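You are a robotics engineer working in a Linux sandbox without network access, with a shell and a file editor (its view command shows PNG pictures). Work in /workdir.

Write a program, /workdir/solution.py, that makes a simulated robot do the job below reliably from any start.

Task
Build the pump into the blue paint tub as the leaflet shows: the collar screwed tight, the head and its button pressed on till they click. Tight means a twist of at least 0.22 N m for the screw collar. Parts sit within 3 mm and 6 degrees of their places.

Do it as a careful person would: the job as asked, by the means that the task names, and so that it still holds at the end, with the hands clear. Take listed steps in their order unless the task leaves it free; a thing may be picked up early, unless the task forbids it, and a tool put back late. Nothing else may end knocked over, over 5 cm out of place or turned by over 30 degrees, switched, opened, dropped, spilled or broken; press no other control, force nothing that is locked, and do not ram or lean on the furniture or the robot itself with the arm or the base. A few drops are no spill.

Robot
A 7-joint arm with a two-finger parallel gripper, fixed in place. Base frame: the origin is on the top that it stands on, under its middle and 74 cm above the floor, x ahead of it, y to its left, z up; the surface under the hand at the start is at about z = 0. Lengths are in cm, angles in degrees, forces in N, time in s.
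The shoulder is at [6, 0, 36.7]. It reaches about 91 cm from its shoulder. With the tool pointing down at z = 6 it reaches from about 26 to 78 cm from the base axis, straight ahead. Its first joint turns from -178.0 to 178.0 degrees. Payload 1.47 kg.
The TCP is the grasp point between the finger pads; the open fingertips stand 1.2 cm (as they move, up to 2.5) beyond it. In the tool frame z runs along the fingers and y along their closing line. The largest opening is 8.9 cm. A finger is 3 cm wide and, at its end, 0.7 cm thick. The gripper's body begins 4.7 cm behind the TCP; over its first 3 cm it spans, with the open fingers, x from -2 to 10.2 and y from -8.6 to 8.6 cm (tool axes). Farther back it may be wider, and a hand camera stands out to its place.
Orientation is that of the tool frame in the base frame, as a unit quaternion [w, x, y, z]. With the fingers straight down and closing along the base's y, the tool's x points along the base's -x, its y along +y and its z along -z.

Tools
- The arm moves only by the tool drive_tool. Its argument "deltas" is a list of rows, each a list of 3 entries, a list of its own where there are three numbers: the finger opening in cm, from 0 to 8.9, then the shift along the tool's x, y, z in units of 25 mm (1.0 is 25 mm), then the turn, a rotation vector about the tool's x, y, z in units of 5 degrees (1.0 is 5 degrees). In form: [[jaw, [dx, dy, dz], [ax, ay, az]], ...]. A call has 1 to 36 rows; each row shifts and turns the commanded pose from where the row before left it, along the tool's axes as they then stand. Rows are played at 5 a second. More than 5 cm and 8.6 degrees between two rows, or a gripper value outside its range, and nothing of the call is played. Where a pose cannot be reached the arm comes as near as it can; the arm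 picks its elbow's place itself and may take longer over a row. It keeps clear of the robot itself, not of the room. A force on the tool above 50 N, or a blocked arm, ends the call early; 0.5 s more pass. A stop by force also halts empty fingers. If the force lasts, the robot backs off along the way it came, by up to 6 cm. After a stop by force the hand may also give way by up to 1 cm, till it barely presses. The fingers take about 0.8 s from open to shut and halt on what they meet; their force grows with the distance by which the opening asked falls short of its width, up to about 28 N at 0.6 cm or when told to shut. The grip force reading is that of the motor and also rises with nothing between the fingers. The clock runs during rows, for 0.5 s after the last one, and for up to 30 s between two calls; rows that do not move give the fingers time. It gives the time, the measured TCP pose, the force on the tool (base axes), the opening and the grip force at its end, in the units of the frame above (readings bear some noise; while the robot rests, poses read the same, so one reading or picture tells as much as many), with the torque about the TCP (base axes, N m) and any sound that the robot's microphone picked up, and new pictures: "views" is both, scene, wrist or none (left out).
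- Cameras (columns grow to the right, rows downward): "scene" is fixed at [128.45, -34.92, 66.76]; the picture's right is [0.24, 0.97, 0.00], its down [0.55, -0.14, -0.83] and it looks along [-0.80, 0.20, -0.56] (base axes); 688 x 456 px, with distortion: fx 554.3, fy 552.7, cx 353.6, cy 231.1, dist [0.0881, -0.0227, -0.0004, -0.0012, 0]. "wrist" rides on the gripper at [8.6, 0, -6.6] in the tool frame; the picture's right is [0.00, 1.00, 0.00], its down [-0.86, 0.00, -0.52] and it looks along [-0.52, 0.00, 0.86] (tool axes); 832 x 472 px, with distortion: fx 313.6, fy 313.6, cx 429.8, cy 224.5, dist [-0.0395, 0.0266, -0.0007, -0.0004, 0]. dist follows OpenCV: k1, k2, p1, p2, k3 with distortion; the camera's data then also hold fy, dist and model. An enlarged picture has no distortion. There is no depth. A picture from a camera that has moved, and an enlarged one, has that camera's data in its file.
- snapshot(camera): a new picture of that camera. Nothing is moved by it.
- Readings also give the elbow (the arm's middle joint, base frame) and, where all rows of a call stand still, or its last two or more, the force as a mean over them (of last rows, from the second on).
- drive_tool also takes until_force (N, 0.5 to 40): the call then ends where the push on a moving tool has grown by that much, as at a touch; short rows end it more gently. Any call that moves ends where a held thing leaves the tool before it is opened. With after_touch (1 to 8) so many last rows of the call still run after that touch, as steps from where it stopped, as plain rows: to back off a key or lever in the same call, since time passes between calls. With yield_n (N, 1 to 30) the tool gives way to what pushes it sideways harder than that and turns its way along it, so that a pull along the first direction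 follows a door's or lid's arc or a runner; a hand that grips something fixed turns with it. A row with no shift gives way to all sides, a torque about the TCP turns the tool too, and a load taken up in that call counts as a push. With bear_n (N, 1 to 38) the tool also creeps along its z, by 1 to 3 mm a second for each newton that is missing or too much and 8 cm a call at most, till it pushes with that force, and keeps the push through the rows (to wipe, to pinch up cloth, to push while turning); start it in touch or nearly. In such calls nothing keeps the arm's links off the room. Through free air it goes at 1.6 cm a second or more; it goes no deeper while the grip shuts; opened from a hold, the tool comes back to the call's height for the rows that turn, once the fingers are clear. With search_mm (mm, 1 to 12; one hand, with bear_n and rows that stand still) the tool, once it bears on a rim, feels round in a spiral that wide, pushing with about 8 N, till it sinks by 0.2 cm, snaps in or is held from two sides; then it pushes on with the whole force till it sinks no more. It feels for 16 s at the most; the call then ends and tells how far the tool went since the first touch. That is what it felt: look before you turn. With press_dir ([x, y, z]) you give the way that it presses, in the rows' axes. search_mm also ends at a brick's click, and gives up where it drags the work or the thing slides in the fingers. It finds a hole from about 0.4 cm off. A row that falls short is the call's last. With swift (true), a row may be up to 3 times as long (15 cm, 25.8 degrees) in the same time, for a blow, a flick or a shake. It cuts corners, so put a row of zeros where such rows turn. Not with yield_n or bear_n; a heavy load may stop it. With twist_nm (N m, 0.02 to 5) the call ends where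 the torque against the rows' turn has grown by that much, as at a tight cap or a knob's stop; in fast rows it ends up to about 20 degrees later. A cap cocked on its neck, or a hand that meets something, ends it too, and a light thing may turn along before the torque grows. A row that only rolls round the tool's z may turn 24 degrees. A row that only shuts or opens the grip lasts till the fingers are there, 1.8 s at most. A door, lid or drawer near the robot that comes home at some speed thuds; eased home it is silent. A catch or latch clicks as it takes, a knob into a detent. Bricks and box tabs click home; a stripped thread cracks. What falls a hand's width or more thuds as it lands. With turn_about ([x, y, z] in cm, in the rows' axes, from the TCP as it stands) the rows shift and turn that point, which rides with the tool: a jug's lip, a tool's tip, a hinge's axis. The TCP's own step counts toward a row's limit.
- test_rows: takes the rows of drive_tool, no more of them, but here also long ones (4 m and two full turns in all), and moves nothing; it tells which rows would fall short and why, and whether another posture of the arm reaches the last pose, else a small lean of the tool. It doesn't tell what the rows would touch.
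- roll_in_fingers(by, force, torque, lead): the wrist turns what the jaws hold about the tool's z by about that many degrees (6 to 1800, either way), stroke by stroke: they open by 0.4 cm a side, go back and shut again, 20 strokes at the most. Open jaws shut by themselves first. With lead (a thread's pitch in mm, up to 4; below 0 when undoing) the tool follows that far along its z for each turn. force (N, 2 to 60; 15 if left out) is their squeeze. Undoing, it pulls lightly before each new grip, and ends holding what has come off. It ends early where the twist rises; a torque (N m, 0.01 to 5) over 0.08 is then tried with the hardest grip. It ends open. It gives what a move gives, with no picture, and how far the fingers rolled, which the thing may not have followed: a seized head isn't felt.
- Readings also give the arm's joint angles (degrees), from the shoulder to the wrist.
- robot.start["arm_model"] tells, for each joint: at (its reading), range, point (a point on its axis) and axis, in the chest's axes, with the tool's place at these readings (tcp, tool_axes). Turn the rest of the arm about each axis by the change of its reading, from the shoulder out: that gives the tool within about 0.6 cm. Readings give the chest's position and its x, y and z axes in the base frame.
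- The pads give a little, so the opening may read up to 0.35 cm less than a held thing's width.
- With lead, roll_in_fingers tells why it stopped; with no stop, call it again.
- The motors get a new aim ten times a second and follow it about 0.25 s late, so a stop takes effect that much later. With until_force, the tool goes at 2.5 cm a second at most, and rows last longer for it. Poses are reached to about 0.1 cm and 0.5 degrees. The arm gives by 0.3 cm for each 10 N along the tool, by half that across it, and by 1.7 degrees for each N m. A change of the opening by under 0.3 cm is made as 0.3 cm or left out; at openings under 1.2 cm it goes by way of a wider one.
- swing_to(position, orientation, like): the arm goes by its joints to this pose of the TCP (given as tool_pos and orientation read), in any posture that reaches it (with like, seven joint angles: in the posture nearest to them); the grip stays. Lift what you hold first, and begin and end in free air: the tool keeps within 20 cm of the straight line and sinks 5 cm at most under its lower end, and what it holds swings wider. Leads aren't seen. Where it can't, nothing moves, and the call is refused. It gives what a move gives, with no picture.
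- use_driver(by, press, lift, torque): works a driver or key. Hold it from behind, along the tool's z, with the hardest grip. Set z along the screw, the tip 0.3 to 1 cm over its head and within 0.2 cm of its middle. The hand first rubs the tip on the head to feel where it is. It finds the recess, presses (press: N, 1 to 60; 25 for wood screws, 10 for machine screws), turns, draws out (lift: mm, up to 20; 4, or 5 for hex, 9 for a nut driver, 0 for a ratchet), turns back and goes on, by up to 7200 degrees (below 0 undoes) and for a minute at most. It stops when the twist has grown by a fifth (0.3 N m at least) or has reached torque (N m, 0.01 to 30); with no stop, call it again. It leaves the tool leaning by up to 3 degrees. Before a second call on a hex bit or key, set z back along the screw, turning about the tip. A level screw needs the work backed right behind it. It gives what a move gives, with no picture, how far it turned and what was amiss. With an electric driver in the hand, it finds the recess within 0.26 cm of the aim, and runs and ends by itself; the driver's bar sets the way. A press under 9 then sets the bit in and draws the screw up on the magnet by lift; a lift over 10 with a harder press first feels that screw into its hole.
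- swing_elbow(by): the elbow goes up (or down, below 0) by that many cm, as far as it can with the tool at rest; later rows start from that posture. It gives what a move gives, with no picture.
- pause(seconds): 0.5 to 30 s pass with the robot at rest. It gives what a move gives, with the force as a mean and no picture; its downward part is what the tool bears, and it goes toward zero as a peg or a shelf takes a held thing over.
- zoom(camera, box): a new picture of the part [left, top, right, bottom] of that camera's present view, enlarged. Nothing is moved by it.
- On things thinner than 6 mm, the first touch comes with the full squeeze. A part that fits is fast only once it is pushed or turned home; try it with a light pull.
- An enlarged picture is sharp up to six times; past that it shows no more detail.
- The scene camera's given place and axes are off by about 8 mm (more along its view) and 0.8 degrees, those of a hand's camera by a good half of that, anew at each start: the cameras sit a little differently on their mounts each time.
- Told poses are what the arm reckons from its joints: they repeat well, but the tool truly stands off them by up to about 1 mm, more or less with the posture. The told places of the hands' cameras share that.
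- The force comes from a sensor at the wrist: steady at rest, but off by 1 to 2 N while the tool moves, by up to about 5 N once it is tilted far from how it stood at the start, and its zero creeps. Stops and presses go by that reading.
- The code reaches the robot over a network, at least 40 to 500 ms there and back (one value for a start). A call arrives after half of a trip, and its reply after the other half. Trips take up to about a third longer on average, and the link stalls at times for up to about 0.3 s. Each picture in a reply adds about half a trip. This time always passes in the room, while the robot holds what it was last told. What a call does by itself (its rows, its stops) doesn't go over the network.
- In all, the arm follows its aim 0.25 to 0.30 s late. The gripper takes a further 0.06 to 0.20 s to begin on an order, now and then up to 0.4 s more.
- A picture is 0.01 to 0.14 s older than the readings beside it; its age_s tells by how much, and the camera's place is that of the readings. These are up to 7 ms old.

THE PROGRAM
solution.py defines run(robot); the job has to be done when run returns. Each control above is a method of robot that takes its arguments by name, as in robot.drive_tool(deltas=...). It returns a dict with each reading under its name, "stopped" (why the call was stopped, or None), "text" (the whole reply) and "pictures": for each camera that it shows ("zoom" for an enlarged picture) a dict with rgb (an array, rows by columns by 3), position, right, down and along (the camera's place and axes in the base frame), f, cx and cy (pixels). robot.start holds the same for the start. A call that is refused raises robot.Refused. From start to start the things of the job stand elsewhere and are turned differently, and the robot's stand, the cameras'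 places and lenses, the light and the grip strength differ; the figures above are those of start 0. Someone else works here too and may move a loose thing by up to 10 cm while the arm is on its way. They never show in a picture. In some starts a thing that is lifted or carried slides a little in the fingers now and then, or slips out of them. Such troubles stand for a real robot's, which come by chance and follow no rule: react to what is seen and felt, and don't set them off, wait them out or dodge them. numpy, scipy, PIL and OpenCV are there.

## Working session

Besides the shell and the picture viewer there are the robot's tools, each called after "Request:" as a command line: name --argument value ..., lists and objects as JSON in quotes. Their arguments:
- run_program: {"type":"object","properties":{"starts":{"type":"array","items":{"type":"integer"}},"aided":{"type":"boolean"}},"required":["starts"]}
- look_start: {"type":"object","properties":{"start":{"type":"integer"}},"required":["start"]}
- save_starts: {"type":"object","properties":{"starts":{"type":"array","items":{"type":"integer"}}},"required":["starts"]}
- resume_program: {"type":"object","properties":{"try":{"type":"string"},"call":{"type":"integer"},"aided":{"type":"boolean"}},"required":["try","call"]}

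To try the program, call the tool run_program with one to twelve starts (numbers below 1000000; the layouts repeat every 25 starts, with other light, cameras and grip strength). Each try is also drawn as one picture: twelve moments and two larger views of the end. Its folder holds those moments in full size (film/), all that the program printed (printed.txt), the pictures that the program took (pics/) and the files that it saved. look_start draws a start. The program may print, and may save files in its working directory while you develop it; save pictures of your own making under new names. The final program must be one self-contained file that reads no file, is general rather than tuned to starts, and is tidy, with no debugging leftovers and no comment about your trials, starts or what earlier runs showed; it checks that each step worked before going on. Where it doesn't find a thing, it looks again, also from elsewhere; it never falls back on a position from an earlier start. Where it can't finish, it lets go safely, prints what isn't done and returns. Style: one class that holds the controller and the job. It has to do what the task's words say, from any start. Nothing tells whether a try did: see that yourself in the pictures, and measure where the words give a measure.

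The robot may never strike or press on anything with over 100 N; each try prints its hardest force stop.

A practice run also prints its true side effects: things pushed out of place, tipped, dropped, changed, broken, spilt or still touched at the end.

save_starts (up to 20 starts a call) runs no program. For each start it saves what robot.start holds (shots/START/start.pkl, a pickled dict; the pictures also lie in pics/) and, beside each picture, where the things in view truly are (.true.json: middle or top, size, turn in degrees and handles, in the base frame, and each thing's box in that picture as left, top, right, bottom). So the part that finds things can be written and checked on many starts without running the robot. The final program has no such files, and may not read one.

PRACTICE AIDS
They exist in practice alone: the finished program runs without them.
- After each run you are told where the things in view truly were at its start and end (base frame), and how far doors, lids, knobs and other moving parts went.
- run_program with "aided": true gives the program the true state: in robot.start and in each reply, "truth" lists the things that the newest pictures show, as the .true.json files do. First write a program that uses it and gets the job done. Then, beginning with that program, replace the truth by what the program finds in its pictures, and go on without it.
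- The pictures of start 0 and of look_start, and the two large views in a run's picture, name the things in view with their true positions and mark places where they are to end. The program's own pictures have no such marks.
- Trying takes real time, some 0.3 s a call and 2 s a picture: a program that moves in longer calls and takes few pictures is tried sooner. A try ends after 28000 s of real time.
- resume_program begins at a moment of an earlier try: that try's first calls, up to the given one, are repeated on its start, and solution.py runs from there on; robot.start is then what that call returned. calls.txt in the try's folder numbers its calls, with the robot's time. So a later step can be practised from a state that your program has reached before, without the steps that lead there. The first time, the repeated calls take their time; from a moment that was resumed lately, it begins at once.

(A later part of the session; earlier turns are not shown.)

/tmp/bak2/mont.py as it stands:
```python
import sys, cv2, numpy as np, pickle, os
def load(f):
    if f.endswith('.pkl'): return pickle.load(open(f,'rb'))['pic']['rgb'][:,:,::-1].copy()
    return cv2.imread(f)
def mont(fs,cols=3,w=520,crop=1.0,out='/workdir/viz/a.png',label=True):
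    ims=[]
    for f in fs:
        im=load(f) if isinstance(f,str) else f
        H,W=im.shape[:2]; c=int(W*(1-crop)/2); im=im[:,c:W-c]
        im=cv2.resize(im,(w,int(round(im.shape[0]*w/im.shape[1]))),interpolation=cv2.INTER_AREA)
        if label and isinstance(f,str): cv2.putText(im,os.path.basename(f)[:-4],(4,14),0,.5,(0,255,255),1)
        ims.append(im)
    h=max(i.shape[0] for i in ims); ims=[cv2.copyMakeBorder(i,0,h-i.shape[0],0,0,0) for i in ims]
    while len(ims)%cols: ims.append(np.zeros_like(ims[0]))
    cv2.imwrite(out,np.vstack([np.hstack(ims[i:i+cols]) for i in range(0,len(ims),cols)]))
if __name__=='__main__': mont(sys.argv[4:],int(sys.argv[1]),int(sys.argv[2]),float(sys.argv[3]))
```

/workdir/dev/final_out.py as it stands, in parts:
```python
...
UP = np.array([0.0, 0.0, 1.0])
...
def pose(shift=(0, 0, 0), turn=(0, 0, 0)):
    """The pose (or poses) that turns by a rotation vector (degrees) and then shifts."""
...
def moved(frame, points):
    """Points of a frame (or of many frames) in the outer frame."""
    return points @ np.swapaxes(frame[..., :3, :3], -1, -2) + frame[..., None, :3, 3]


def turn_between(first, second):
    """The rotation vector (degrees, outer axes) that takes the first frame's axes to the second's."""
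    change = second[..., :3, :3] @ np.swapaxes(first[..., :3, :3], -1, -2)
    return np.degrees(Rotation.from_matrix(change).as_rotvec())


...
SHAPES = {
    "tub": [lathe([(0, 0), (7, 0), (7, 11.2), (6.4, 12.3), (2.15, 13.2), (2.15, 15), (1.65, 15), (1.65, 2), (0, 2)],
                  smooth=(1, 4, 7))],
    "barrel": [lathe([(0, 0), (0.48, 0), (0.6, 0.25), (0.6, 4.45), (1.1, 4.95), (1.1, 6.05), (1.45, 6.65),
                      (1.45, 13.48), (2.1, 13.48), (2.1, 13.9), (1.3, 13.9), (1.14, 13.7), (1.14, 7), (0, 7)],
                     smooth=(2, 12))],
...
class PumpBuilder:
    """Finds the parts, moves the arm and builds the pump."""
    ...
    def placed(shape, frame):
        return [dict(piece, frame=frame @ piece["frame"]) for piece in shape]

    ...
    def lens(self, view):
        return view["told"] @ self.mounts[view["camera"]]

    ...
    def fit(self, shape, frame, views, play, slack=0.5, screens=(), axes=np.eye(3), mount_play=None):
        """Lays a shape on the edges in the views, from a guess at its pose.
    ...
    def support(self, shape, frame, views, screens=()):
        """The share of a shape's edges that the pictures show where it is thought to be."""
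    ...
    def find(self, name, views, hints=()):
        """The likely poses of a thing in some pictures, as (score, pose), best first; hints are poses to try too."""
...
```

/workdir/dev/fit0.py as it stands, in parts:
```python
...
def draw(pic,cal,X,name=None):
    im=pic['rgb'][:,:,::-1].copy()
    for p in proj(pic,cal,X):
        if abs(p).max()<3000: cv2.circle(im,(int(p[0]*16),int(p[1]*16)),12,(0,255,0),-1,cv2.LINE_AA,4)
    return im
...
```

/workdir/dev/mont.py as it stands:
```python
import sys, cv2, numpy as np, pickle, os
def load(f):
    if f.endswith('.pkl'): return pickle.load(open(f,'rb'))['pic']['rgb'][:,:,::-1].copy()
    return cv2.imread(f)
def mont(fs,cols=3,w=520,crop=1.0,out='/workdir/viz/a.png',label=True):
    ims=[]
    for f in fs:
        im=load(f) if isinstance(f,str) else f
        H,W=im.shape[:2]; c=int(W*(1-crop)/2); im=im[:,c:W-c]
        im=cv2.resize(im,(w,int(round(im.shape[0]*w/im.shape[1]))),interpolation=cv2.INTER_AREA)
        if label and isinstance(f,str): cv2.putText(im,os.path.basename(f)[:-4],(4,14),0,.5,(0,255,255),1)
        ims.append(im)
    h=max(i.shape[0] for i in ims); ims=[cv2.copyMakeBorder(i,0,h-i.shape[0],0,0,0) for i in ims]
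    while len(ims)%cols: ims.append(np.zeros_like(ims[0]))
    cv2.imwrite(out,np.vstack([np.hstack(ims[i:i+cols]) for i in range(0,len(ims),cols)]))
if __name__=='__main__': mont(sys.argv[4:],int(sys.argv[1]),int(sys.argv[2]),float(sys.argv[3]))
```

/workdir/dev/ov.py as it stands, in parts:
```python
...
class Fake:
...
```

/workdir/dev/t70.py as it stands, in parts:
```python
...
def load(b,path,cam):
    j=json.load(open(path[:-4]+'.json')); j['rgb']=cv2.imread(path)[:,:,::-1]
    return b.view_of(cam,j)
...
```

```bash
cd /workdir && sed -n 470,860p solution.py
```

```text
    @staticmethod
    def placed(shape, frame):
        return [dict(piece, frame=frame @ piece["frame"]) for piece in shape]

    @staticmethod
    def skin(piece, count=24):
        """Rings of points round a piece, one ring for each corner of its outline (prisms: one ring in all)."""
        if "profile" in piece:
            angle = np.linspace(0, 2 * np.pi, count, endpoint=False)
            radius, height = piece["profile"].T[:, :, None]
            rings = np.stack([radius * np.cos(angle), radius * np.sin(angle), height + 0 * angle], -1)
        else:
            rings = np.array([[(x, y, z) for y, z in piece["section"]] for x in (-piece["half"], piece["half"])])
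        return moved(piece["frame"], rings)

    def middle(self, shape):
        """The centre and the radius of a ball round the shape."""
        points = np.vstack([self.skin(piece, 8).reshape(-1, 3) for piece in shape])
        centre = (points.min(0) + points.max(0)) / 2
        return centre, np.linalg.norm(points - centre, axis=1).max()

    def centre_of(self, name, frame=None):
        return moved(self.things[name] if frame is None else frame, self.middle(SHAPES[name])[0])[0]

    def top_of(self, name):
        return self.skin(SHAPES[name][0])[..., 2].max()

    def outline(self, shape, eye, screens=()):
        """Points on the edges of a placed shape that an eye sees past the screens, and the edges' directions."""
        points, ways = [], []

        def line(frame, start, end, gap):
            count = int(np.clip(np.linalg.norm(end - start) / gap, 2, 40))
            points.append(moved(frame, start + np.outer((np.arange(count) + 0.5) / count, end - start)))
            ways.append(np.tile(frame[:3, :3] @ unit(end - start), (count, 1)))

        def circle(frame, radius, height):
            angle = np.linspace(0, 2 * np.pi, int(np.clip(30 * radius, 24, 90)), endpoint=False)
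            points.append(moved(frame, level_ring(angle) * radius + UP * height))
            ways.append(level_ring(angle + np.pi / 2) @ frame[:3, :3].T)

        def level_ring(angle):
            return np.stack([np.cos(angle), np.sin(angle), 0 * angle], -1)

        for piece in shape:
            frame = piece["frame"]
            if "section" in piece:
                left, right = self.skin(dict(piece, frame=pose()))
                for k in range(len(left)):
                    for start, end in ((left[k], right[k]), (left[k], left[k - 1]), (right[k], right[k - 1])):
                        if np.linalg.norm(end - start) > 1:
                            line(frame, start, end, 0.6)
            elif piece["profile"] is SHAPES["ball"][0]["profile"]:
                centre = moved(frame, 0.65 * UP)[0]
                circle(self.pointing(centre, eye - centre), 0.65, 0.02)
            else:
                x, y, z = (eye - frame[:3, 3]) @ frame[:3, :3]
                profile = piece["profile"]
                for k, (radius, height) in enumerate(profile):
                    if radius > 0 and k not in piece["smooth"]:
                        circle(frame, radius, height)
                    out, rise = profile[min(k + 1, len(profile) - 1)] - profile[k]
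                    grazing = (rise * radius + out * (z - height)) / (rise * np.hypot(x, y) + 1e-9)
                    if rise > 0.2 and abs(grazing) < 1:
                        for way in level_ring(np.arctan2(y, x) + np.array([1, -1]) * np.arccos(grazing)):
                            line(frame, way * radius + UP * height, way * (radius + out) + UP * (height + rise), 0.2)
        points, ways = np.vstack(points), np.vstack(ways)
        rays = unit(eye - points)[:, None]
        near = points[:, None] + rays * np.r_[0.08:1:0.08, 1:4:0.2, 4:16:0.6][:, None]
        seen = self.distance(shape, near).min(1) > -0.03
        seen &= ~self.blocked(screens, points, eye)
        return points[seen], ways[seen]

    def blocked(self, screens, points, eyes):
        """Which of the lines of sight from points to eyes pass through one of the screens."""
        points, eyes = np.broadcast_arrays(points, eyes)
        length = 0.93 * np.linalg.norm(eyes - points, axis=1)
        ways, hidden = unit(eyes - points), np.zeros(len(points), bool)
        for piece in screens:
            frame = piece["frame"]
            if "profile" in piece:
                size = piece["profile"].max(0) * [1, 0.5]
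                offset = moved(frame, size[1] * UP) - points
                near = np.linalg.norm(np.cross(offset, ways), axis=1) < np.hypot(*size)
                steps = (offset * ways).sum(1)[near, None] + np.linspace(-1, 1, 40) * np.hypot(*size)
                along = points[near, None] + ways[near, None] * steps.clip(0.08, length[near, None])[..., None]
                hidden[near] |= self.distance([piece], along).min(1) < -0.03
            else:
                normals = np.vstack([np.insert(piece["normals"], 0, 0, 1), [[1, 0, 0], [-1, 0, 0]]]) @ frame[:3, :3].T
                limits = np.r_[(piece["section"] * piece["normals"]).sum(1), piece["half"], piece["half"]] - 0.03
                rates = ways @ normals.T + 1e-9
                cuts = (limits - (points - frame[:3, 3]) @ normals.T) / rates
                entry = np.where(rates < 0, cuts, 0.08).max(1)
                hidden |= entry < np.where(rates > 0, cuts, length[:, None]).min(1)
        return hidden

    @staticmethod
    def pointing(origin, axis):
        """A frame with its z along the axis and its x level."""
        axis = unit(axis)
        side = unit(np.cross(UP, axis)) if abs(axis[2]) < 0.99999 else np.array([1.0, 0, 0])
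        frame = pose(origin)
        frame[:3, :3] = np.stack([side, np.cross(axis, side), axis], 1)
        return frame

    # Pictures

    def view_of(self, camera, picture):
        left, _, right = np.linalg.svd(np.array([picture["right"], picture["down"], picture["along"]]).T)
        told = pose(picture["position"])
        told[:3, :3] = left @ right
        smooth = cv2.GaussianBlur(np.asarray(picture["rgb"], np.float32), (0, 0), 0.9)
        return dict(camera=camera, told=told, f=picture["f"], centre=np.array([picture["cx"], picture["cy"]]),
                    rgb=smooth, tone=np.sqrt(smooth + 8) * 24, hand=[])

    def lens(self, view):
        return view["told"] @ self.mounts[view["camera"]]

    def project(self, view, points):
        lens = self.lens(view)
        local = (points - lens[:3, 3]) @ lens[:3, :3]
        return local[..., :2] / np.maximum(local[..., 2:], 0.5) * view["f"] + view["centre"]

    def cast(self, view, pixels, height):
        """Where the rays through pixels meet the level plane at a height."""
        lens = self.lens(view)
        flat = (np.asarray(pixels, float) - view["centre"]) / view["f"]
        rays = flat @ lens[:3, :2].T + lens[:3, 2]
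        return lens[:3, 3] + rays * (height - lens[2, 3]) / np.minimum(rays[..., 2:], -1e-3)

    def scale(self, view, point):
        """Pixels to the cm at a point."""
        lens = self.lens(view)
        return view["f"] / max((point - lens[:3, 3]) @ lens[:3, 2], 0.5)

    @staticmethod
    def sample(image, pixels):
        pixels = np.asarray(pixels, np.float32)
        return cv2.remap(image, pixels[..., 0], pixels[..., 1], cv2.INTER_LINEAR, borderMode=cv2.BORDER_REPLICATE)

    @staticmethod
    def within(view, pixels, border=3):
        return np.all((pixels > border) & (pixels < np.array(view["rgb"].shape[1::-1]) - 1 - border), -1)

    def silhouette(self, view, shape, size=None, origin=(0, 0)):
        """The pixels that a placed shape covers."""
        mask = np.zeros(size or view["rgb"].shape[:2], np.uint8)
        lens = self.lens(view)
        for piece in shape:
            rings = self.skin(piece)
            for pair in zip(rings, rings[1:]):
                points = np.vstack(pair)
                depth = (points - lens[:3, 3]) @ lens[:3, 2] - 1
                ahead, behind = points[depth > 0], points[depth <= 0]
                if len(ahead) and len(behind):
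                    share = depth[depth > 0, None] / (depth[depth > 0, None] - depth[depth <= 0])
                    cuts = ahead[:, None] + (behind - ahead[:, None]) * share[..., None]
                    ahead = np.vstack([ahead, cuts.reshape(-1, 3)])
                if len(ahead):
                    corners = np.round((self.project(view, ahead) - origin) * 8).astype(np.int32)
                    cv2.fillConvexPoly(mask, cv2.convexHull(corners), 1, shift=3)
        return mask > 0

    def edge_points(self, view, shape, screens):
        """The shape's edge points in a picture: in space, in pixels, and their normals in pixels."""
        points, ways = self.outline(shape, self.lens(view)[:3, 3], [*screens, *view["hand"]])
        pixels = self.project(view, points)
        along = unit(self.project(view, points + 0.01 * ways) - pixels)
        keep = self.within(view, pixels)
        return points[keep], pixels[keep], along[keep, ::-1] * [1, -1]

    def nearest_edges(self, view, pixels, normals, reach):
        """How far along each normal the picture has an edge, and how plain that edge is (0 to 1)."""
        steps = np.arange(-reach - 1.5, reach + 1.51, 0.5)
        line = pixels[:, None] + normals[:, None] * steps[:, None]
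        side = normals[:, None, ::-1] * [1.5, -1.5]
        tones = sum(self.sample(view["tone"], line + k * side) for k in (-1, 0, 1)) / 3
        slope, steps = np.linalg.norm(tones[:, 2:] - tones[:, :-2], axis=2), steps[2:-2]
        before, here, after = slope[:, :-2], slope[:, 1:-1], slope[:, 2:]
        merit = np.sqrt(here) * ((here >= before) & (here >= after)) * np.exp(-0.6 * (steps / reach) ** 2)
        best = np.arange(len(pixels)), merit.argmax(1)
        bend = np.minimum(before[best] - 2 * here[best] + after[best], -1e-6)
        offset = steps[best[1]] + np.clip(0.25 * (before[best] - after[best]) / bend, -0.5, 0.5)
        return offset, np.clip((here[best] - 2.5) / 5, 0, 1) * (merit[best] > 0)

    def best_shift(self, view, pixels, normals, reach):
        """The shift (pixels) that lays the edge points best on the picture's edges."""
        step = max(1.0, reach / 14)
        tone = cv2.GaussianBlur(view["tone"], (0, 0), 0.6 * step)
        slopes = [cv2.Sobel(tone, cv2.CV_32F, *order) * step / 8 for order in ((1, 0), (0, 1))]
        span = np.arange(-np.ceil(reach / step), np.ceil(reach / step) + 1) * step
        shifts = np.array([s for s in itertools.product(span, span) if np.hypot(*s) <= reach + step])
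        thin = slice(None, None, len(pixels) // 200 + 1)
        spots = pixels[thin, None] + shifts
        across = sum(self.sample(slope, spots) * normals[thin, k, None, None] for k, slope in enumerate(slopes))
        return shifts[np.tanh(np.linalg.norm(across, axis=2) / 14).mean(0).argmax()]

    def fit(self, shape, frame, views, play, slack=0.5, screens=(), axes=np.eye(3), mount_play=None):
        """Lays a shape on the edges in the views, from a guess at its pose.

        play tells how far the guess may be off in its three shifts and three turns (along axes), and slack how far
        off it may look in a picture. With mount_play the camera's mount is corrected too.
        """
        own_centre = self.middle(shape)[0]
        weight = 1 / np.r_[play, np.zeros(6) if mount_play is None else mount_play].clip(1e-5) ** 2
        total = np.zeros(12)
        for reach in ([None] if slack else []) + [0.25, 0.15, 0.08, 0.05, 0.04]:
            centre = moved(frame, own_centre)[0]
            rows, misses, trusts = [], [], []
            for view in views:
                points, pixels, normals = self.edge_points(view, self.placed(shape, frame), screens)
                if len(points) < 8:
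                    continue
                lens, scale = self.lens(view), self.scale(view, centre)
                if reach is None:
                    offset = normals @ self.best_shift(view, pixels, normals, slack * scale)
                    trust = np.ones(len(points))
                else:
                    offset, trust = self.nearest_edges(view, pixels, normals, max(2.0, reach * scale))
                local = (points - lens[:3, 3]) @ lens[:3, :3]
                pull = np.c_[normals, -(normals * local[:, :2]).sum(1) / local[:, 2]] * view["f"] / local[:, 2:] / scale
                push = pull @ lens[:3, :3].T
                rows.append(np.c_[push @ axes, np.radians(np.cross(points - centre, push)) @ axes,
                                  -pull, -np.radians(np.cross(local, pull))])
                misses.append(offset / scale)
                trusts.append(trust)
            if not rows:
                break
            rows, misses, trusts = np.vstack(rows), np.concatenate(misses), np.concatenate(trusts)
            step = np.zeros(12)
            for round_ in range(5):
                width = (reach or 1) * (1 if round_ == 0 else 0.35)
                trust = trusts / (1 + ((misses - rows @ step) / width) ** 2) / (0.04 + (reach or 0.3) / 2) ** 2
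                system = (rows.T * trust) @ rows + np.diag(weight)
                step = np.linalg.solve(system, rows.T @ (trust * misses) - weight * total)
            total += step
            frame = pose(centre + axes @ step[:3], axes @ step[3:6]) @ pose(-centre) @ frame
            if mount_play is not None:
                self.mounts[views[0]["camera"]] = self.mounts[views[0]["camera"]] @ pose(step[6:9], step[9:])
        return frame

    def support(self, shape, frame, views, screens=()):
        """The share of a shape's edges that the pictures show where it is thought to be."""
        hits = [np.zeros(4)]
        for view in views:
            points, pixels, normals = self.edge_points(view, self.placed(shape, frame), screens)
            if len(points):
                scale = self.scale(view, points.mean(0))
                offset, trust = self.nearest_edges(view, pixels, normals, max(2.0, 0.06 * scale))
                hits.append(trust * (abs(offset) < max(1.0, 0.04 * scale)))
        return float(np.concatenate(hits).mean())

    # Finding things

    @staticmethod
    def tints(view):
        """Each pixel's colour and lightness against those of the table's wood."""
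        if "tints" not in view:
            red, green, blue = np.moveaxis(np.log(view["rgb"] + 6), 2, 0)
            tints = np.stack([red - green - 0.21, blue - green + 0.45, green - np.median(green)], -1)
            for spread in (0.2, 0.1):
                wood = (abs(tints[..., 0]) < 0.6 * spread) & (abs(tints[..., 1]) < spread)
                tints -= np.median(tints[wood], 0) if wood.mean() > 0.03 else 0
            wood &= tints[..., 2] > -0.6
            small = cv2.resize(np.dstack([tints[..., 2] * wood, wood]).astype(np.float32), None, fx=1 / 8, fy=1 / 8,
                               interpolation=cv2.INTER_AREA)
            around = cv2.resize(cv2.GaussianBlur(small, (0, 0), 4), wood.shape[::-1])
            tints[..., 2] -= around[..., 0] / (around[..., 1] + 0.02)
            view["tints"] = cv2.split(tints)
        return view["tints"]

    def likeness(self, view, colour):
        """How much each pixel is of a colour, from 0 to 1."""
        margins = [np.minimum(tint - low, high - tint) for tint, (low, high) in zip(self.tints(view), COLOURS[colour])]
        return np.clip(np.min(margins, 0) / 0.06 + 0.5, 0, 1)

    def ground(self, view):
        if "ground" not in view:
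            view["ground"] = np.maximum(self.likeness(view, "wood"), self.likeness(view, "green"))
        return view["ground"]

    def lowest(self, name, frame):
        return min(moved(frame, self.skin(piece).reshape(-1, 3))[:, 2].min() for piece in SHAPES[name])

    def rests(self, name):
        """The poses in which a thing can rest at the origin, but for a turn about the vertical."""
        frames = [pose(turn=(lean, 0, 0)) for lean in LOOKS[name][2]]
        frames = [raised(frame, -self.lowest(name, frame)) for frame in frames]
        return frames + [pose(ON_PEG * UP, (0, 3, 0))] * (name == "head")

    def shrunk(self, name, view, known, shrink):
        """A view at a smaller size, with layers for: a thing's colour, what is not table, and what is not hidden."""
        open_ = ~self.silhouette(view, known + view["hand"])
        like = self.likeness(view, LOOKS[name][0])
        ground = self.ground(view) * (1 - like)
        layers = np.dstack([like, 1 - 0.5 * ground - 0.5 * (1 - like), like * 0 + 1]) * open_[..., None]
        return (dict(view, f=view["f"] * shrink, centre=(view["centre"] + 0.5) * shrink - 0.5),
                cv2.resize(layers, None, fx=shrink, fy=shrink, interpolation=cv2.INTER_AREA))

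    def spot(self, name, view, known):
        """Likely poses of a thing in one picture, as (score, pose), from its colour and its outline."""
        shape, thickness = SHAPES[name], LOOKS[name][1]
        centre, size = self.middle(shape)
        height, width = view["rgb"].shape[:2]
        scale = self.scale(view, self.cast(view, (width / 2, height / 2), centre[2]))
        shrink = min(1.0, max(9 / thickness, 18 / size) / scale)
        small, layers = self.shrunk(name, view, known, shrink)
        blur = 0.3 * thickness * scale * shrink
        blob = cv2.GaussianBlur(layers[..., 0], (0, 0), blur)
        blob *= cv2.GaussianBlur(layers[..., 2] - layers[..., 1], (0, 0), 3 * blur) + 0.1
        peaks = np.argwhere((blob == cv2.dilate(blob, np.ones((int(4 * blur) | 1,) * 2))) & (blob > 0.12))
        found = []
        for row, column in sorted(peaks, key=lambda peak: -blob[tuple(peak)])[:6]:
            for rest in self.rests(name):
                def trial(yaw, rest=rest, pixel=(column, row)):
                    return *self.match(shape, spin(yaw) @ rest, small, layers, np.array(pixel)), yaw
                if len(shape) == 1 and abs(rest[2, 2]) > 0.999:
                    found.append(trial(0.0)[:2])
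                    continue
                coarse = sorted(map(trial, np.arange(0, 360, 20.0)), key=lambda each: -each[0])
                for best in coarse[:2] if coarse[0][0] > 0.2 else []:
                    for step in (8, 4, 2):
                        pixel = np.round(self.project(small, moved(best[1], centre))[0]).astype(int)
                        trials = [trial(best[2] + k * step, rest, pixel) for k in (-1, 0, 1)]
                        best = max(trials, key=lambda each: each[0])
                    found.append(best[:2])
        return sorted((each for each in found if each[0] > 0.25), key=lambda each: -each[0])

    def match(self, shape, frame, view, layers, pixel):
        """Slides a shape's silhouette about a pixel to where its colour fills it and the table surrounds it."""
        centre, size = self.middle(shape)
        centre = moved(frame, centre)[0]
        there = self.cast(view, pixel, centre[2])
        if np.hypot(*there[:2]) > 130:
            return 0.0, frame
        frame = pose(there - centre) @ frame
        half = int(1.25 * size * self.scale(view, there)) + 4
        play = half * 2 // 3
        mask = self.silhouette(view, self.placed(shape, frame), (2 * half + 1,) * 2, pixel - half).astype(np.float32)
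        band = cv2.dilate(mask, np.ones((7, 7))) - cv2.dilate(mask, np.ones((3, 3)))
        shift = np.float32([[1, 0, half + play - pixel[0]], [0, 1, half + play - pixel[1]]])
        like, other, seen = cv2.split(cv2.warpAffine(layers, shift, (2 * (half + play) + 1,) * 2))

        def mean(layer, region, least):
            total, count = (cv2.matchTemplate(image, region, cv2.TM_CCORR) for image in (layer, seen))
            return total / np.maximum(count, least * region.sum() + 1e-6)

        score = mean(like, mask, 0.8) + mean(seen - other, band, 0.6) - 1
        best = np.array(np.unravel_index(score.argmax(), score.shape)[::-1])
        return float(score.max()), pose(self.cast(view, pixel + best - play, centre[2]) - there) @ frame

    def grounded(self, name, frame, view):
        """A guess at the table's height, slid along the line of sight onto a rack's plate if one is under it."""
        centre = moved(frame, self.middle(SHAPES[name])[0])[0]
        way = self.lens(view)[:3, 3] - centre
        shift = way * PLATE / way[2]
        racks = [self.things[rack] for rack in RACKS if rack in self.things]
        if name in STEPS and self.lowest(name, frame) < 1 and any(
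                np.all(abs((centre + shift - rack[:3, 3]) @ rack[:3, :2]) < [3.5, 11.5]) for rack in racks):
            return pose(shift) @ frame
        return frame

    @staticmethod
    def play_of(name, frame):
        """How far a resting thing's first guess may be off, in its three shifts and three turns."""
        if name not in STEPS:
            return [1, 1, 0.02, 0, 0, 0 if name == "tub" else 5]
        standing = lean_of(frame) % 179.9 < 0.2 and name != "head"
        if standing:
            return [1, 1, 0.2 if name == "ball" else 0.04, 0, 0, 0]
        if name == "spring" and abs(lean_of(frame) - 90) < 0.2:  # its gleams would feign a slant
            return [1, 1, 0.05, 0, 0, 8]
        return [1, 1, 0.3, 3, 3, 8]

    def screens(self, *skip):
        return [piece for name in self.things if name not in (*skip, "wall", "column") for piece in self.shape_of(name)]

    def sees(self, view, point, border=3):
        lens = self.lens(view)
        return self.within(view, self.project(view, point), border) & ((point - lens[:3, 3]) @ lens[:3, 2] > 1)

    def doubt(self, name, frame, views):
        """How far a part's surroundings speak against it: neither table nor rack, or for the ball, more steel."""
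        radius = self.middle(SHAPES[name])[1] + 1
        ring = self.centre_of(name, frame) * [1, 1, 0] + radius * level(np.arange(0, 360, 10.0))
        screens, shares = self.screens(name, *RACKS) + self.placed(SHAPES[name], frame), [np.ones(4)]
        for view in views:
            open_ = self.sees(view, ring) & ~self.blocked(screens + view["hand"], ring, self.lens(view)[:3, 3])
            shares.append(self.sample(self.ground(view), self.project(view, ring[None]))[0, open_])
        halos = [self.halo(frame, view) for view in views if name == "ball" and self.sees(view, frame[:3, 3])]
        return max(0.0, 0.9 - np.concatenate(shares).mean()) * (name in STEPS) + 2 * min(halos, default=0.0)
```

```bash
cd /workdir && python dev/mont.py 4 440 1 runs/067_start189/pics/001_zoom.png runs/067_start189/pics/004_zoom.png runs/067_start189/pics/008_zoom.png runs/067_start189/pics/011_zoom.png runs/067_start189/pics/015_zoom.png runs/067_start189/pics/018_zoom.png runs/067_start189/pics/022_zoom.png runs/067_start189/pics/000_wrist.png; cat runs/067_start189/pics/008_zoom.json; echo; cat dev/t70.py
```

```text
{"position": [37.58, 16.22, 43.95], "right": [-0.9847, 0.1741, 0.0034], "down": [0.1688, 0.9503, 0.2615], "along": [0.0423, 0.2581, -0.9652], "f": 897.9, "cx": 416.5, "cy": 482.9, "age_s": 0.103}
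import sys; sys.path.insert(0,'/workdir/dev')
from ov import *
import json
def load(b,path,cam):
    j=json.load(open(path[:-4]+'.json')); j['rgb']=cv2.imread(path)[:,:,::-1]
    return b.view_of(cam,j)
if __name__=='__main__':
    b=PumpBuilder(Fake(2)); P=sorted(glob.glob('/workdir/runs/049_start127/pics/*_zoom.png'))
    sc=load(b,P[0],'scene'); V=[load(b,p,'wrist') for p in P[1:6]]
    t=b.find('tub',[sc]); print([(round(s,2),f[:3,3]) for s,f in t[:3]])
    tub=t[0][1]; shape=SHAPES['tub']; ims=[]
    ims+= [draw(b,v,[b.placed(shape,tub)]) for v in V]
    tub=b.fit(shape,tub,V,[3,3,0,0,0,0],4); print(tub[:3,3],[round(b.support(shape,tub,[v]),2) for v in V])
    for _ in range(2):
        tub=b.fit(shape,tub,V,[2,2,.15,0,0,0],2,mount_play=[.5]*6); m=b.mounts['wrist']
        print(tub[:3,3],[round(b.support(shape,tub,[v]),2) for v in V],m[:3,3],turn_between(pose(),m))
    ims=[draw(b,v,[b.placed(shape,tub)]) for v in [sc]+V]
    for k,im in enumerate(ims): cv2.imwrite(f'/workdir/viz/t{k}.png',im)
```

View /workdir/viz/a.png

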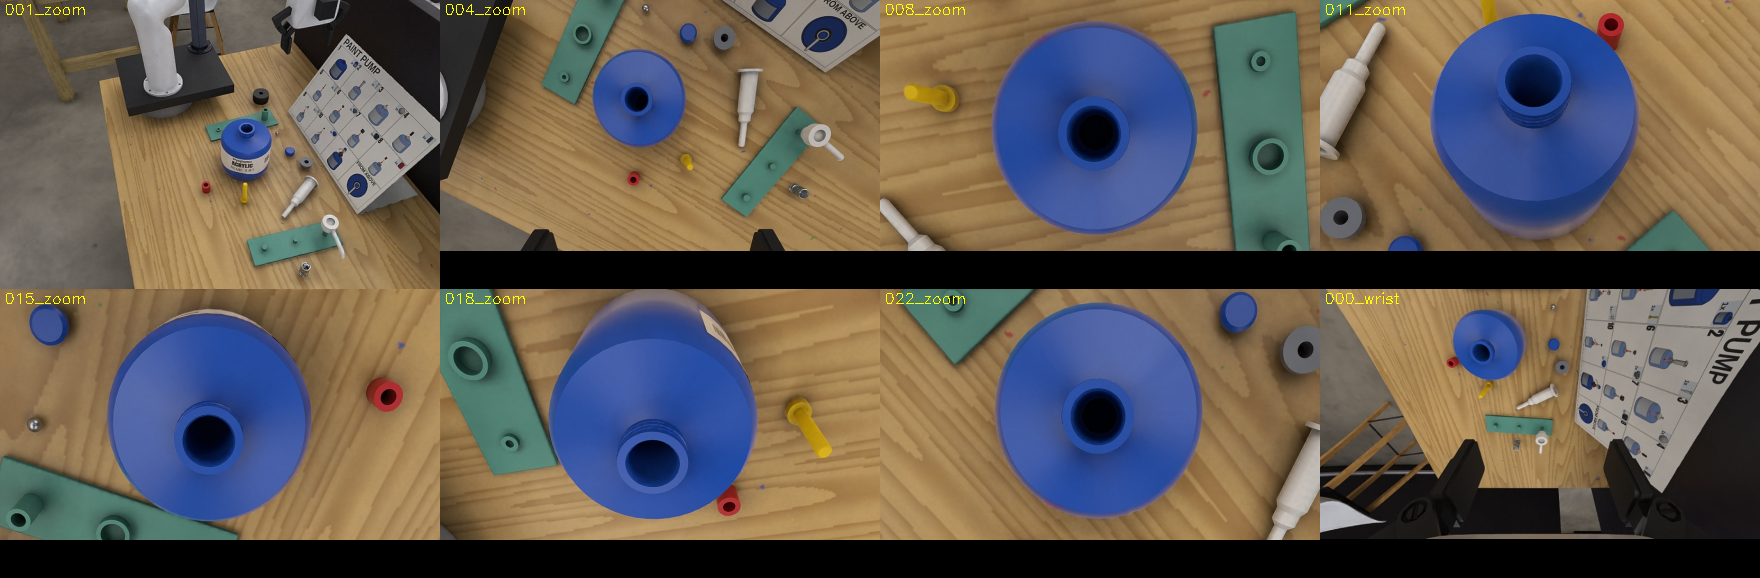

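```bash
cd /workdir && cat > dev/t90.py <<'E'
import sys; sys.path.insert(0,'/workdir/dev')
from t70 import *
b=PumpBuilder(Fake(2)); P=sorted(glob.glob('/workdir/runs/067_start189/pics/*_zoom.png'))
sc=load(b,P[0],'scene'); one=load(b,P[1],'wrist'); V=[load(b,p,'wrist') for p in P[2:7]]
t=b.find('tub',[sc]); print([(round(s,2),f[:3,3]) for s,f in t[:3]])
b.things['tub']=t[0][1]
t=b.find('tub',[one]); print([(round(s,2),f[:3,3]) for s,f in t[:3]])
b.things['tub']=t[0][1]; shape=SHAPES['tub']
for depth in (0,-1,1,-2,2):
    b.mounts['wrist']=pose(depth*UP)
    tub=b.fit(shape,b.things['tub'],V,[2,2,0,0,0,0],4)
    for slack in (6,2,.5):
        tub=b.fit(shape,tub,V,[2,2,.15,0,0,0],slack,mount_play=[.5]*6); m=b.mounts['wrist']
        print(depth,slack,tub[:3,3],[round(b.support(shape,tub,[v]),2) for v in V],m[:3,3],turn_between(pose(),m))
    if depth==0:
        for k,v in enumerate(V): cv2.imwrite(f'/workdir/viz/t{k}.png',draw(b,v,[b.placed(shape,tub)]))
E
OMP_NUM_THREADS=1 python dev/t90.py; python dev/mont.py 3 640 .8 viz/t[0-4].png
```

```text
[(1.01, array([41.24, 16.28, -0.  ]))]
[(0.94, array([37.69, 16.34, -0.  ]))]
0 6 [37.71 16.53  0.14] [0.76, 0.25, 0.91, 0.85, 0.21] [-0.17 -0.   -0.7 ] [-0.17  1.07 -1.37]
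0 2 [37.72 16.53  0.17] [0.78, 0.33, 0.92, 0.77, 0.24] [-0.2   0.03 -0.72] [-0.12  1.24 -1.86]
0 0.5 [37.72 16.53  0.16] [0.78, 0.34, 0.92, 0.77, 0.24] [-0.21  0.02 -0.72] [-0.12  1.31 -2.05]
-1 6 [37.71 16.53  0.17] [0.79, 0.29, 0.92, 0.78, 0.24] [-0.17  0.02 -0.72] [-0.14  1.11 -1.51]
-1 2 [37.72 16.53  0.17] [0.79, 0.33, 0.92, 0.77, 0.24] [-0.2   0.03 -0.72] [-0.12  1.26 -1.92]
-1 0.5 [37.72 16.53  0.15] [0.79, 0.33, 0.92, 0.77, 0.23] [-0.21  0.02 -0.72] [-0.12  1.32 -2.08]
1 6 [37.62 16.63 -0.56] [0.26, 0.17, 0.28, 0.3, 0.36] [ 0.04 -0.82  0.74] [-0.75  0.23 -0.11]
1 2 [37.71 16.52  0.07] [0.76, 0.24, 0.91, 0.85, 0.23] [-0.18 -0.06 -0.64] [-0.22  1.1  -1.36]
1 0.5 [37.72 16.53  0.16] [0.76, 0.32, 0.92, 0.78, 0.24] [-0.2   0.02 -0.71] [-0.12  1.25 -1.87]
-2 6 [37.75 16.51 -0.04] [0.26, 0.28, 0.19, 0.17, 0.28] [-0.01  0.23 -1.98] [-0.09  0.41  0.06]
-2 2 [37.78 16.48 -0.68] [0.36, 0.18, 0.38, 0.25, 0.38] [-0.28 -0.07 -0.78] [-0.28  1.03 -0.07]
-2 0.5 [37.71 16.51  0.09] [0.74, 0.27, 0.92, 0.85, 0.22] [-0.2  -0.03 -0.65] [-0.17  1.17 -1.49]
2 6 [37.46 16.62 -0.63] [0.15, 0.21, 0.31, 0.17, 0.14] [ 0.06 -0.32  2.65] [1.1  0.09 0.13]
2 2 [37.73 16.71 -0.52] [0.16, 0.12, 0.26, 0.2, 0.22] [ 0.2  -0.19  2.  ] [ 0.54 -0.2   0.  ]
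2 0.5 [37.74 16.65 -0.75] [0.17, 0.17, 0.22, 0.23, 0.15] [0.65 0.35 2.28] [ 2.02 -0.63 -0.28]
```

View /workdir/viz/a.png

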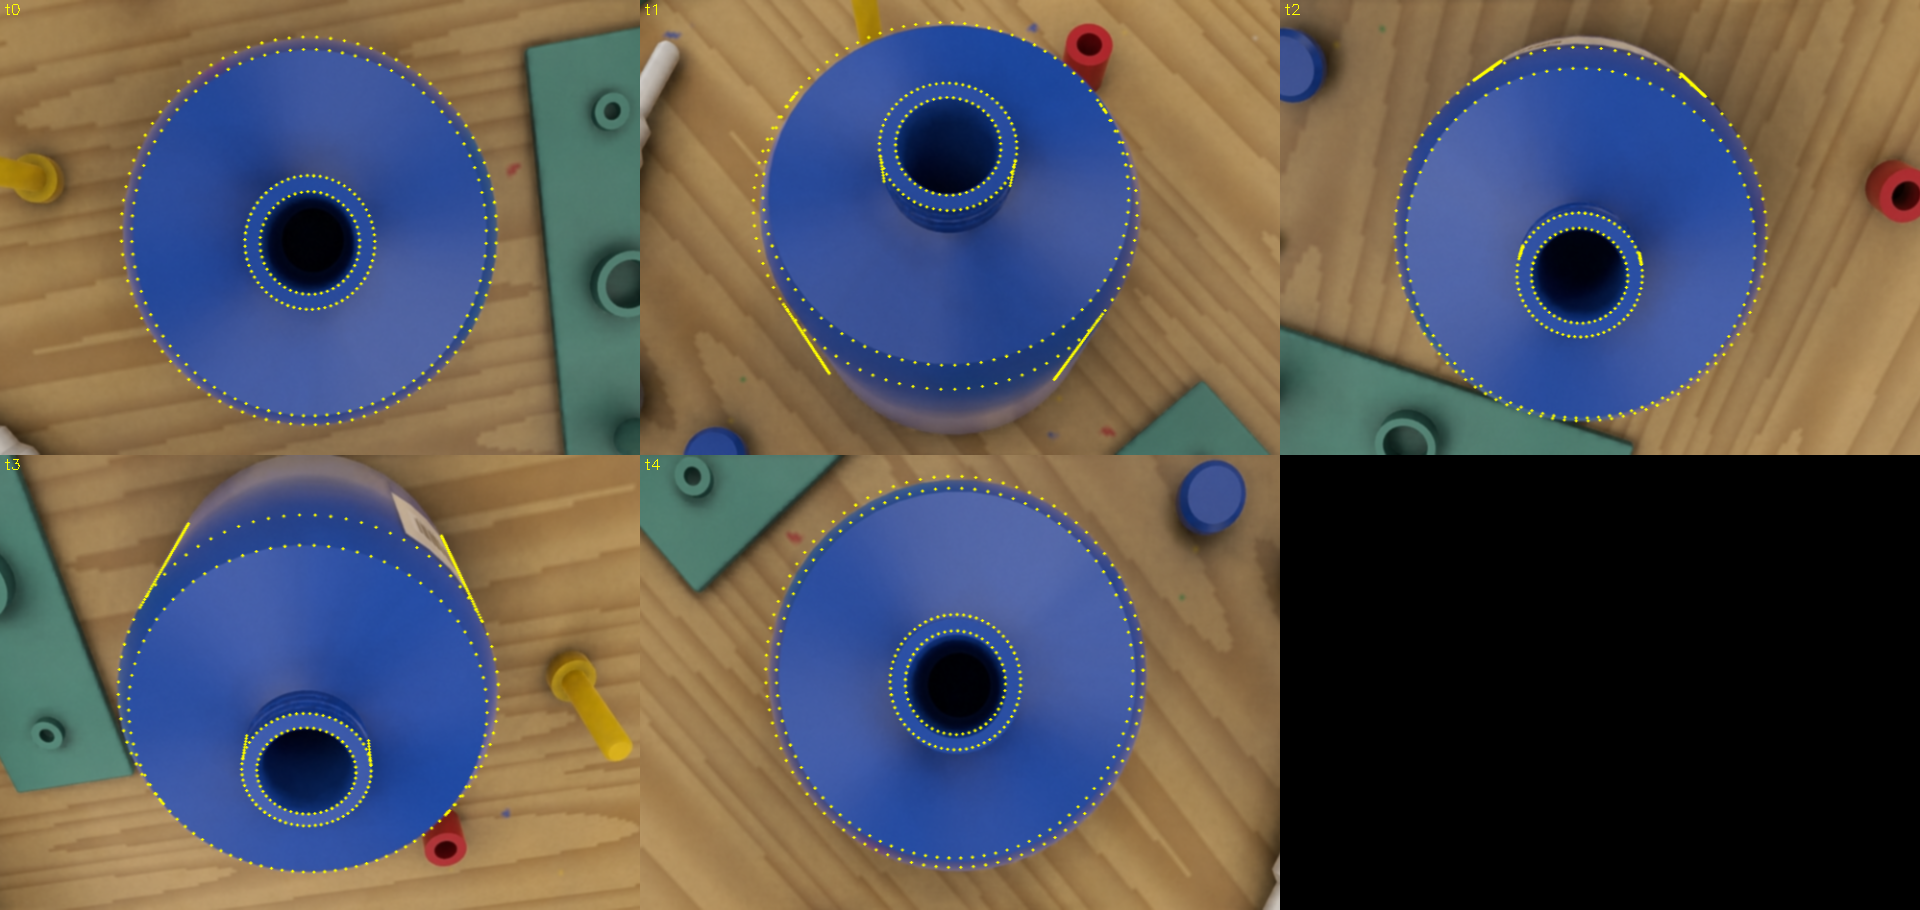

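```bash
cd /workdir && cat > dev/t91.py <<'E'
import sys; sys.path.insert(0,'/workdir/dev')
from t70 import *
from scipy.optimize import least_squares
b=PumpBuilder(Fake(2)); P=sorted(glob.glob('/workdir/runs/067_start189/pics/*_zoom.png'))
shape=SHAPES['tub']
for r in range(0,3):
    V=[load(b,p,'wrist') for p in P[2+7*r:7+7*r]]
    obs=[]
    for v in V:
        best=None
        for d in (0,-.7,.7,-1.4,1.4):
            b.mounts['wrist']=pose(d*UP)
            F=pose((37.8,16.4,0))
            for slack in (2,.5): F=b.fit(shape,F,[v],[2,2,2,1,1,0],slack)
            s=b.support(shape,F,[v])
            if best is None or s>best[0]: best=(s,np.linalg.inv(b.lens(v))@F)
        s,C=best; T=v['told']@C
        print('sup %.2f'%s,'pt12',moved(T,12.5*UP)[0],'lean',T[:2,2]*57.3,'cam',v['told'][:3,3],v['told'][:3,2],json.load(open(P[2+7*r+len(obs)][:-4]+'.json'))['age_s'])
        obs.append(moved(C,12.5*UP)[0])
    def res(x):
        m=pose(x[3:6],x[6:9])
        return np.r_[np.concatenate([(moved(v['told']@m,o)[0]-x[:3])/.07 for v,o in zip(V,obs)]),x[3:]/.5,(x[2]-12.5)/.15]
    o=least_squares(res,np.r_[37.8,16.4,12.5,np.zeros(6)]); print(o.x); print((o.fun[:15]*.07).reshape(5,3))
E
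OMP_NUM_THREADS=1 python dev/t91.py
```

```text
sup 0.98 pt12 [37.95 16.58 11.88] lean [ 0.13 -0.2 ] cam [37.58 16.22 43.95] [ 0.04  0.26 -0.97] 0.103
sup 0.87 pt12 [37.92 16.33 11.78] lean [ 0.44 -0.14] cam [28.35 24.03 35.41] [ 0.12 -0.1  -0.99] 0.119
sup 0.94 pt12 [37.44 16.73 12.  ] lean [ 0.23 -0.24] cam [45.68 18.96 47.12] [-0.43 -0.16 -0.89] 0.111
sup 0.83 pt12 [37.45 16.19 12.06] lean [ 0.02 -0.34] cam [40.06 28.32 35.39] [-0.11 -0.62 -0.77] 0.105
sup 0.97 pt12 [37.82 16.29 12.02] lean [-0.1  -0.14] cam [37.81 16.48 43.97] [ 0.2  -0.17 -0.96] 0.118
[37.74 16.49 12.52 -0.1   0.13 -0.6   0.18  0.6  -0.3 ]
[[ 0.   -0.   -0.03]
 [-0.02 -0.16 -0.14]
 [ 0.01  0.12  0.04]
 [-0.09  0.01  0.04]
 [ 0.09  0.02  0.1 ]]
sup 0.98 pt12 [37.94 16.59 11.87] lean [ 0.15 -0.21] cam [37.56 16.22 43.97] [ 0.04  0.26 -0.97] 0.109
sup 0.86 pt12 [37.91 16.34 11.78] lean [ 0.44 -0.13] cam [28.46 24.01 35.44] [ 0.11 -0.1  -0.99] 0.099
sup 0.93 pt12 [37.42 16.73 11.99] lean [ 0.24 -0.21] cam [45.68 18.97 47.09] [-0.43 -0.16 -0.89] 0.105
sup 0.83 pt12 [37.46 16.19 12.05] lean [ 0.02 -0.32] cam [40.12 28.34 35.37] [-0.11 -0.62 -0.77] 0.098
sup 0.98 pt12 [37.83 16.28 11.98] lean [-0.1  -0.14] cam [37.83 16.45 43.96] [ 0.2  -0.17 -0.96] 0.088
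[37.74 16.5  12.51 -0.1   0.14 -0.6   0.21  0.6  -0.28]
[[-0.   -0.01 -0.03]
 [-0.02 -0.15 -0.12]
 [ 0.01  0.12  0.04]
 [-0.08  0.02  0.04]
 [ 0.09  0.01  0.08]]
sup 0.98 pt12 [37.94 16.61 11.88] lean [ 0.13 -0.21] cam [37.49 16.31 43.99] [ 0.05  0.26 -0.97] 0.102
sup 0.87 pt12 [37.91 16.32 11.78] lean [ 0.42 -0.15] cam [28.4  23.97 35.4 ] [ 0.11 -0.1  -0.99] 0.111
sup 0.94 pt12 [37.46 16.74 11.99] lean [ 0.24 -0.23] cam [45.73 18.96 47.07] [-0.43 -0.16 -0.89] 0.103
sup 0.85 pt12 [37.46 16.18 12.05] lean [ 0.01 -0.35] cam [40.05 28.33 35.42] [-0.11 -0.62 -0.78] 0.104
sup 0.97 pt12 [37.83 16.29 12.  ] lean [-0.11 -0.17] cam [37.81 16.48 43.99] [ 0.2  -0.17 -0.97] 0.101
[37.75 16.5  12.53 -0.12  0.11 -0.61  0.14  0.62 -0.32]
[[-0.    0.01 -0.03]
 [-0.02 -0.16 -0.13]
 [ 0.03  0.13  0.04]
 [-0.1   0.01  0.04]
 [ 0.09  0.01  0.1 ]]
```

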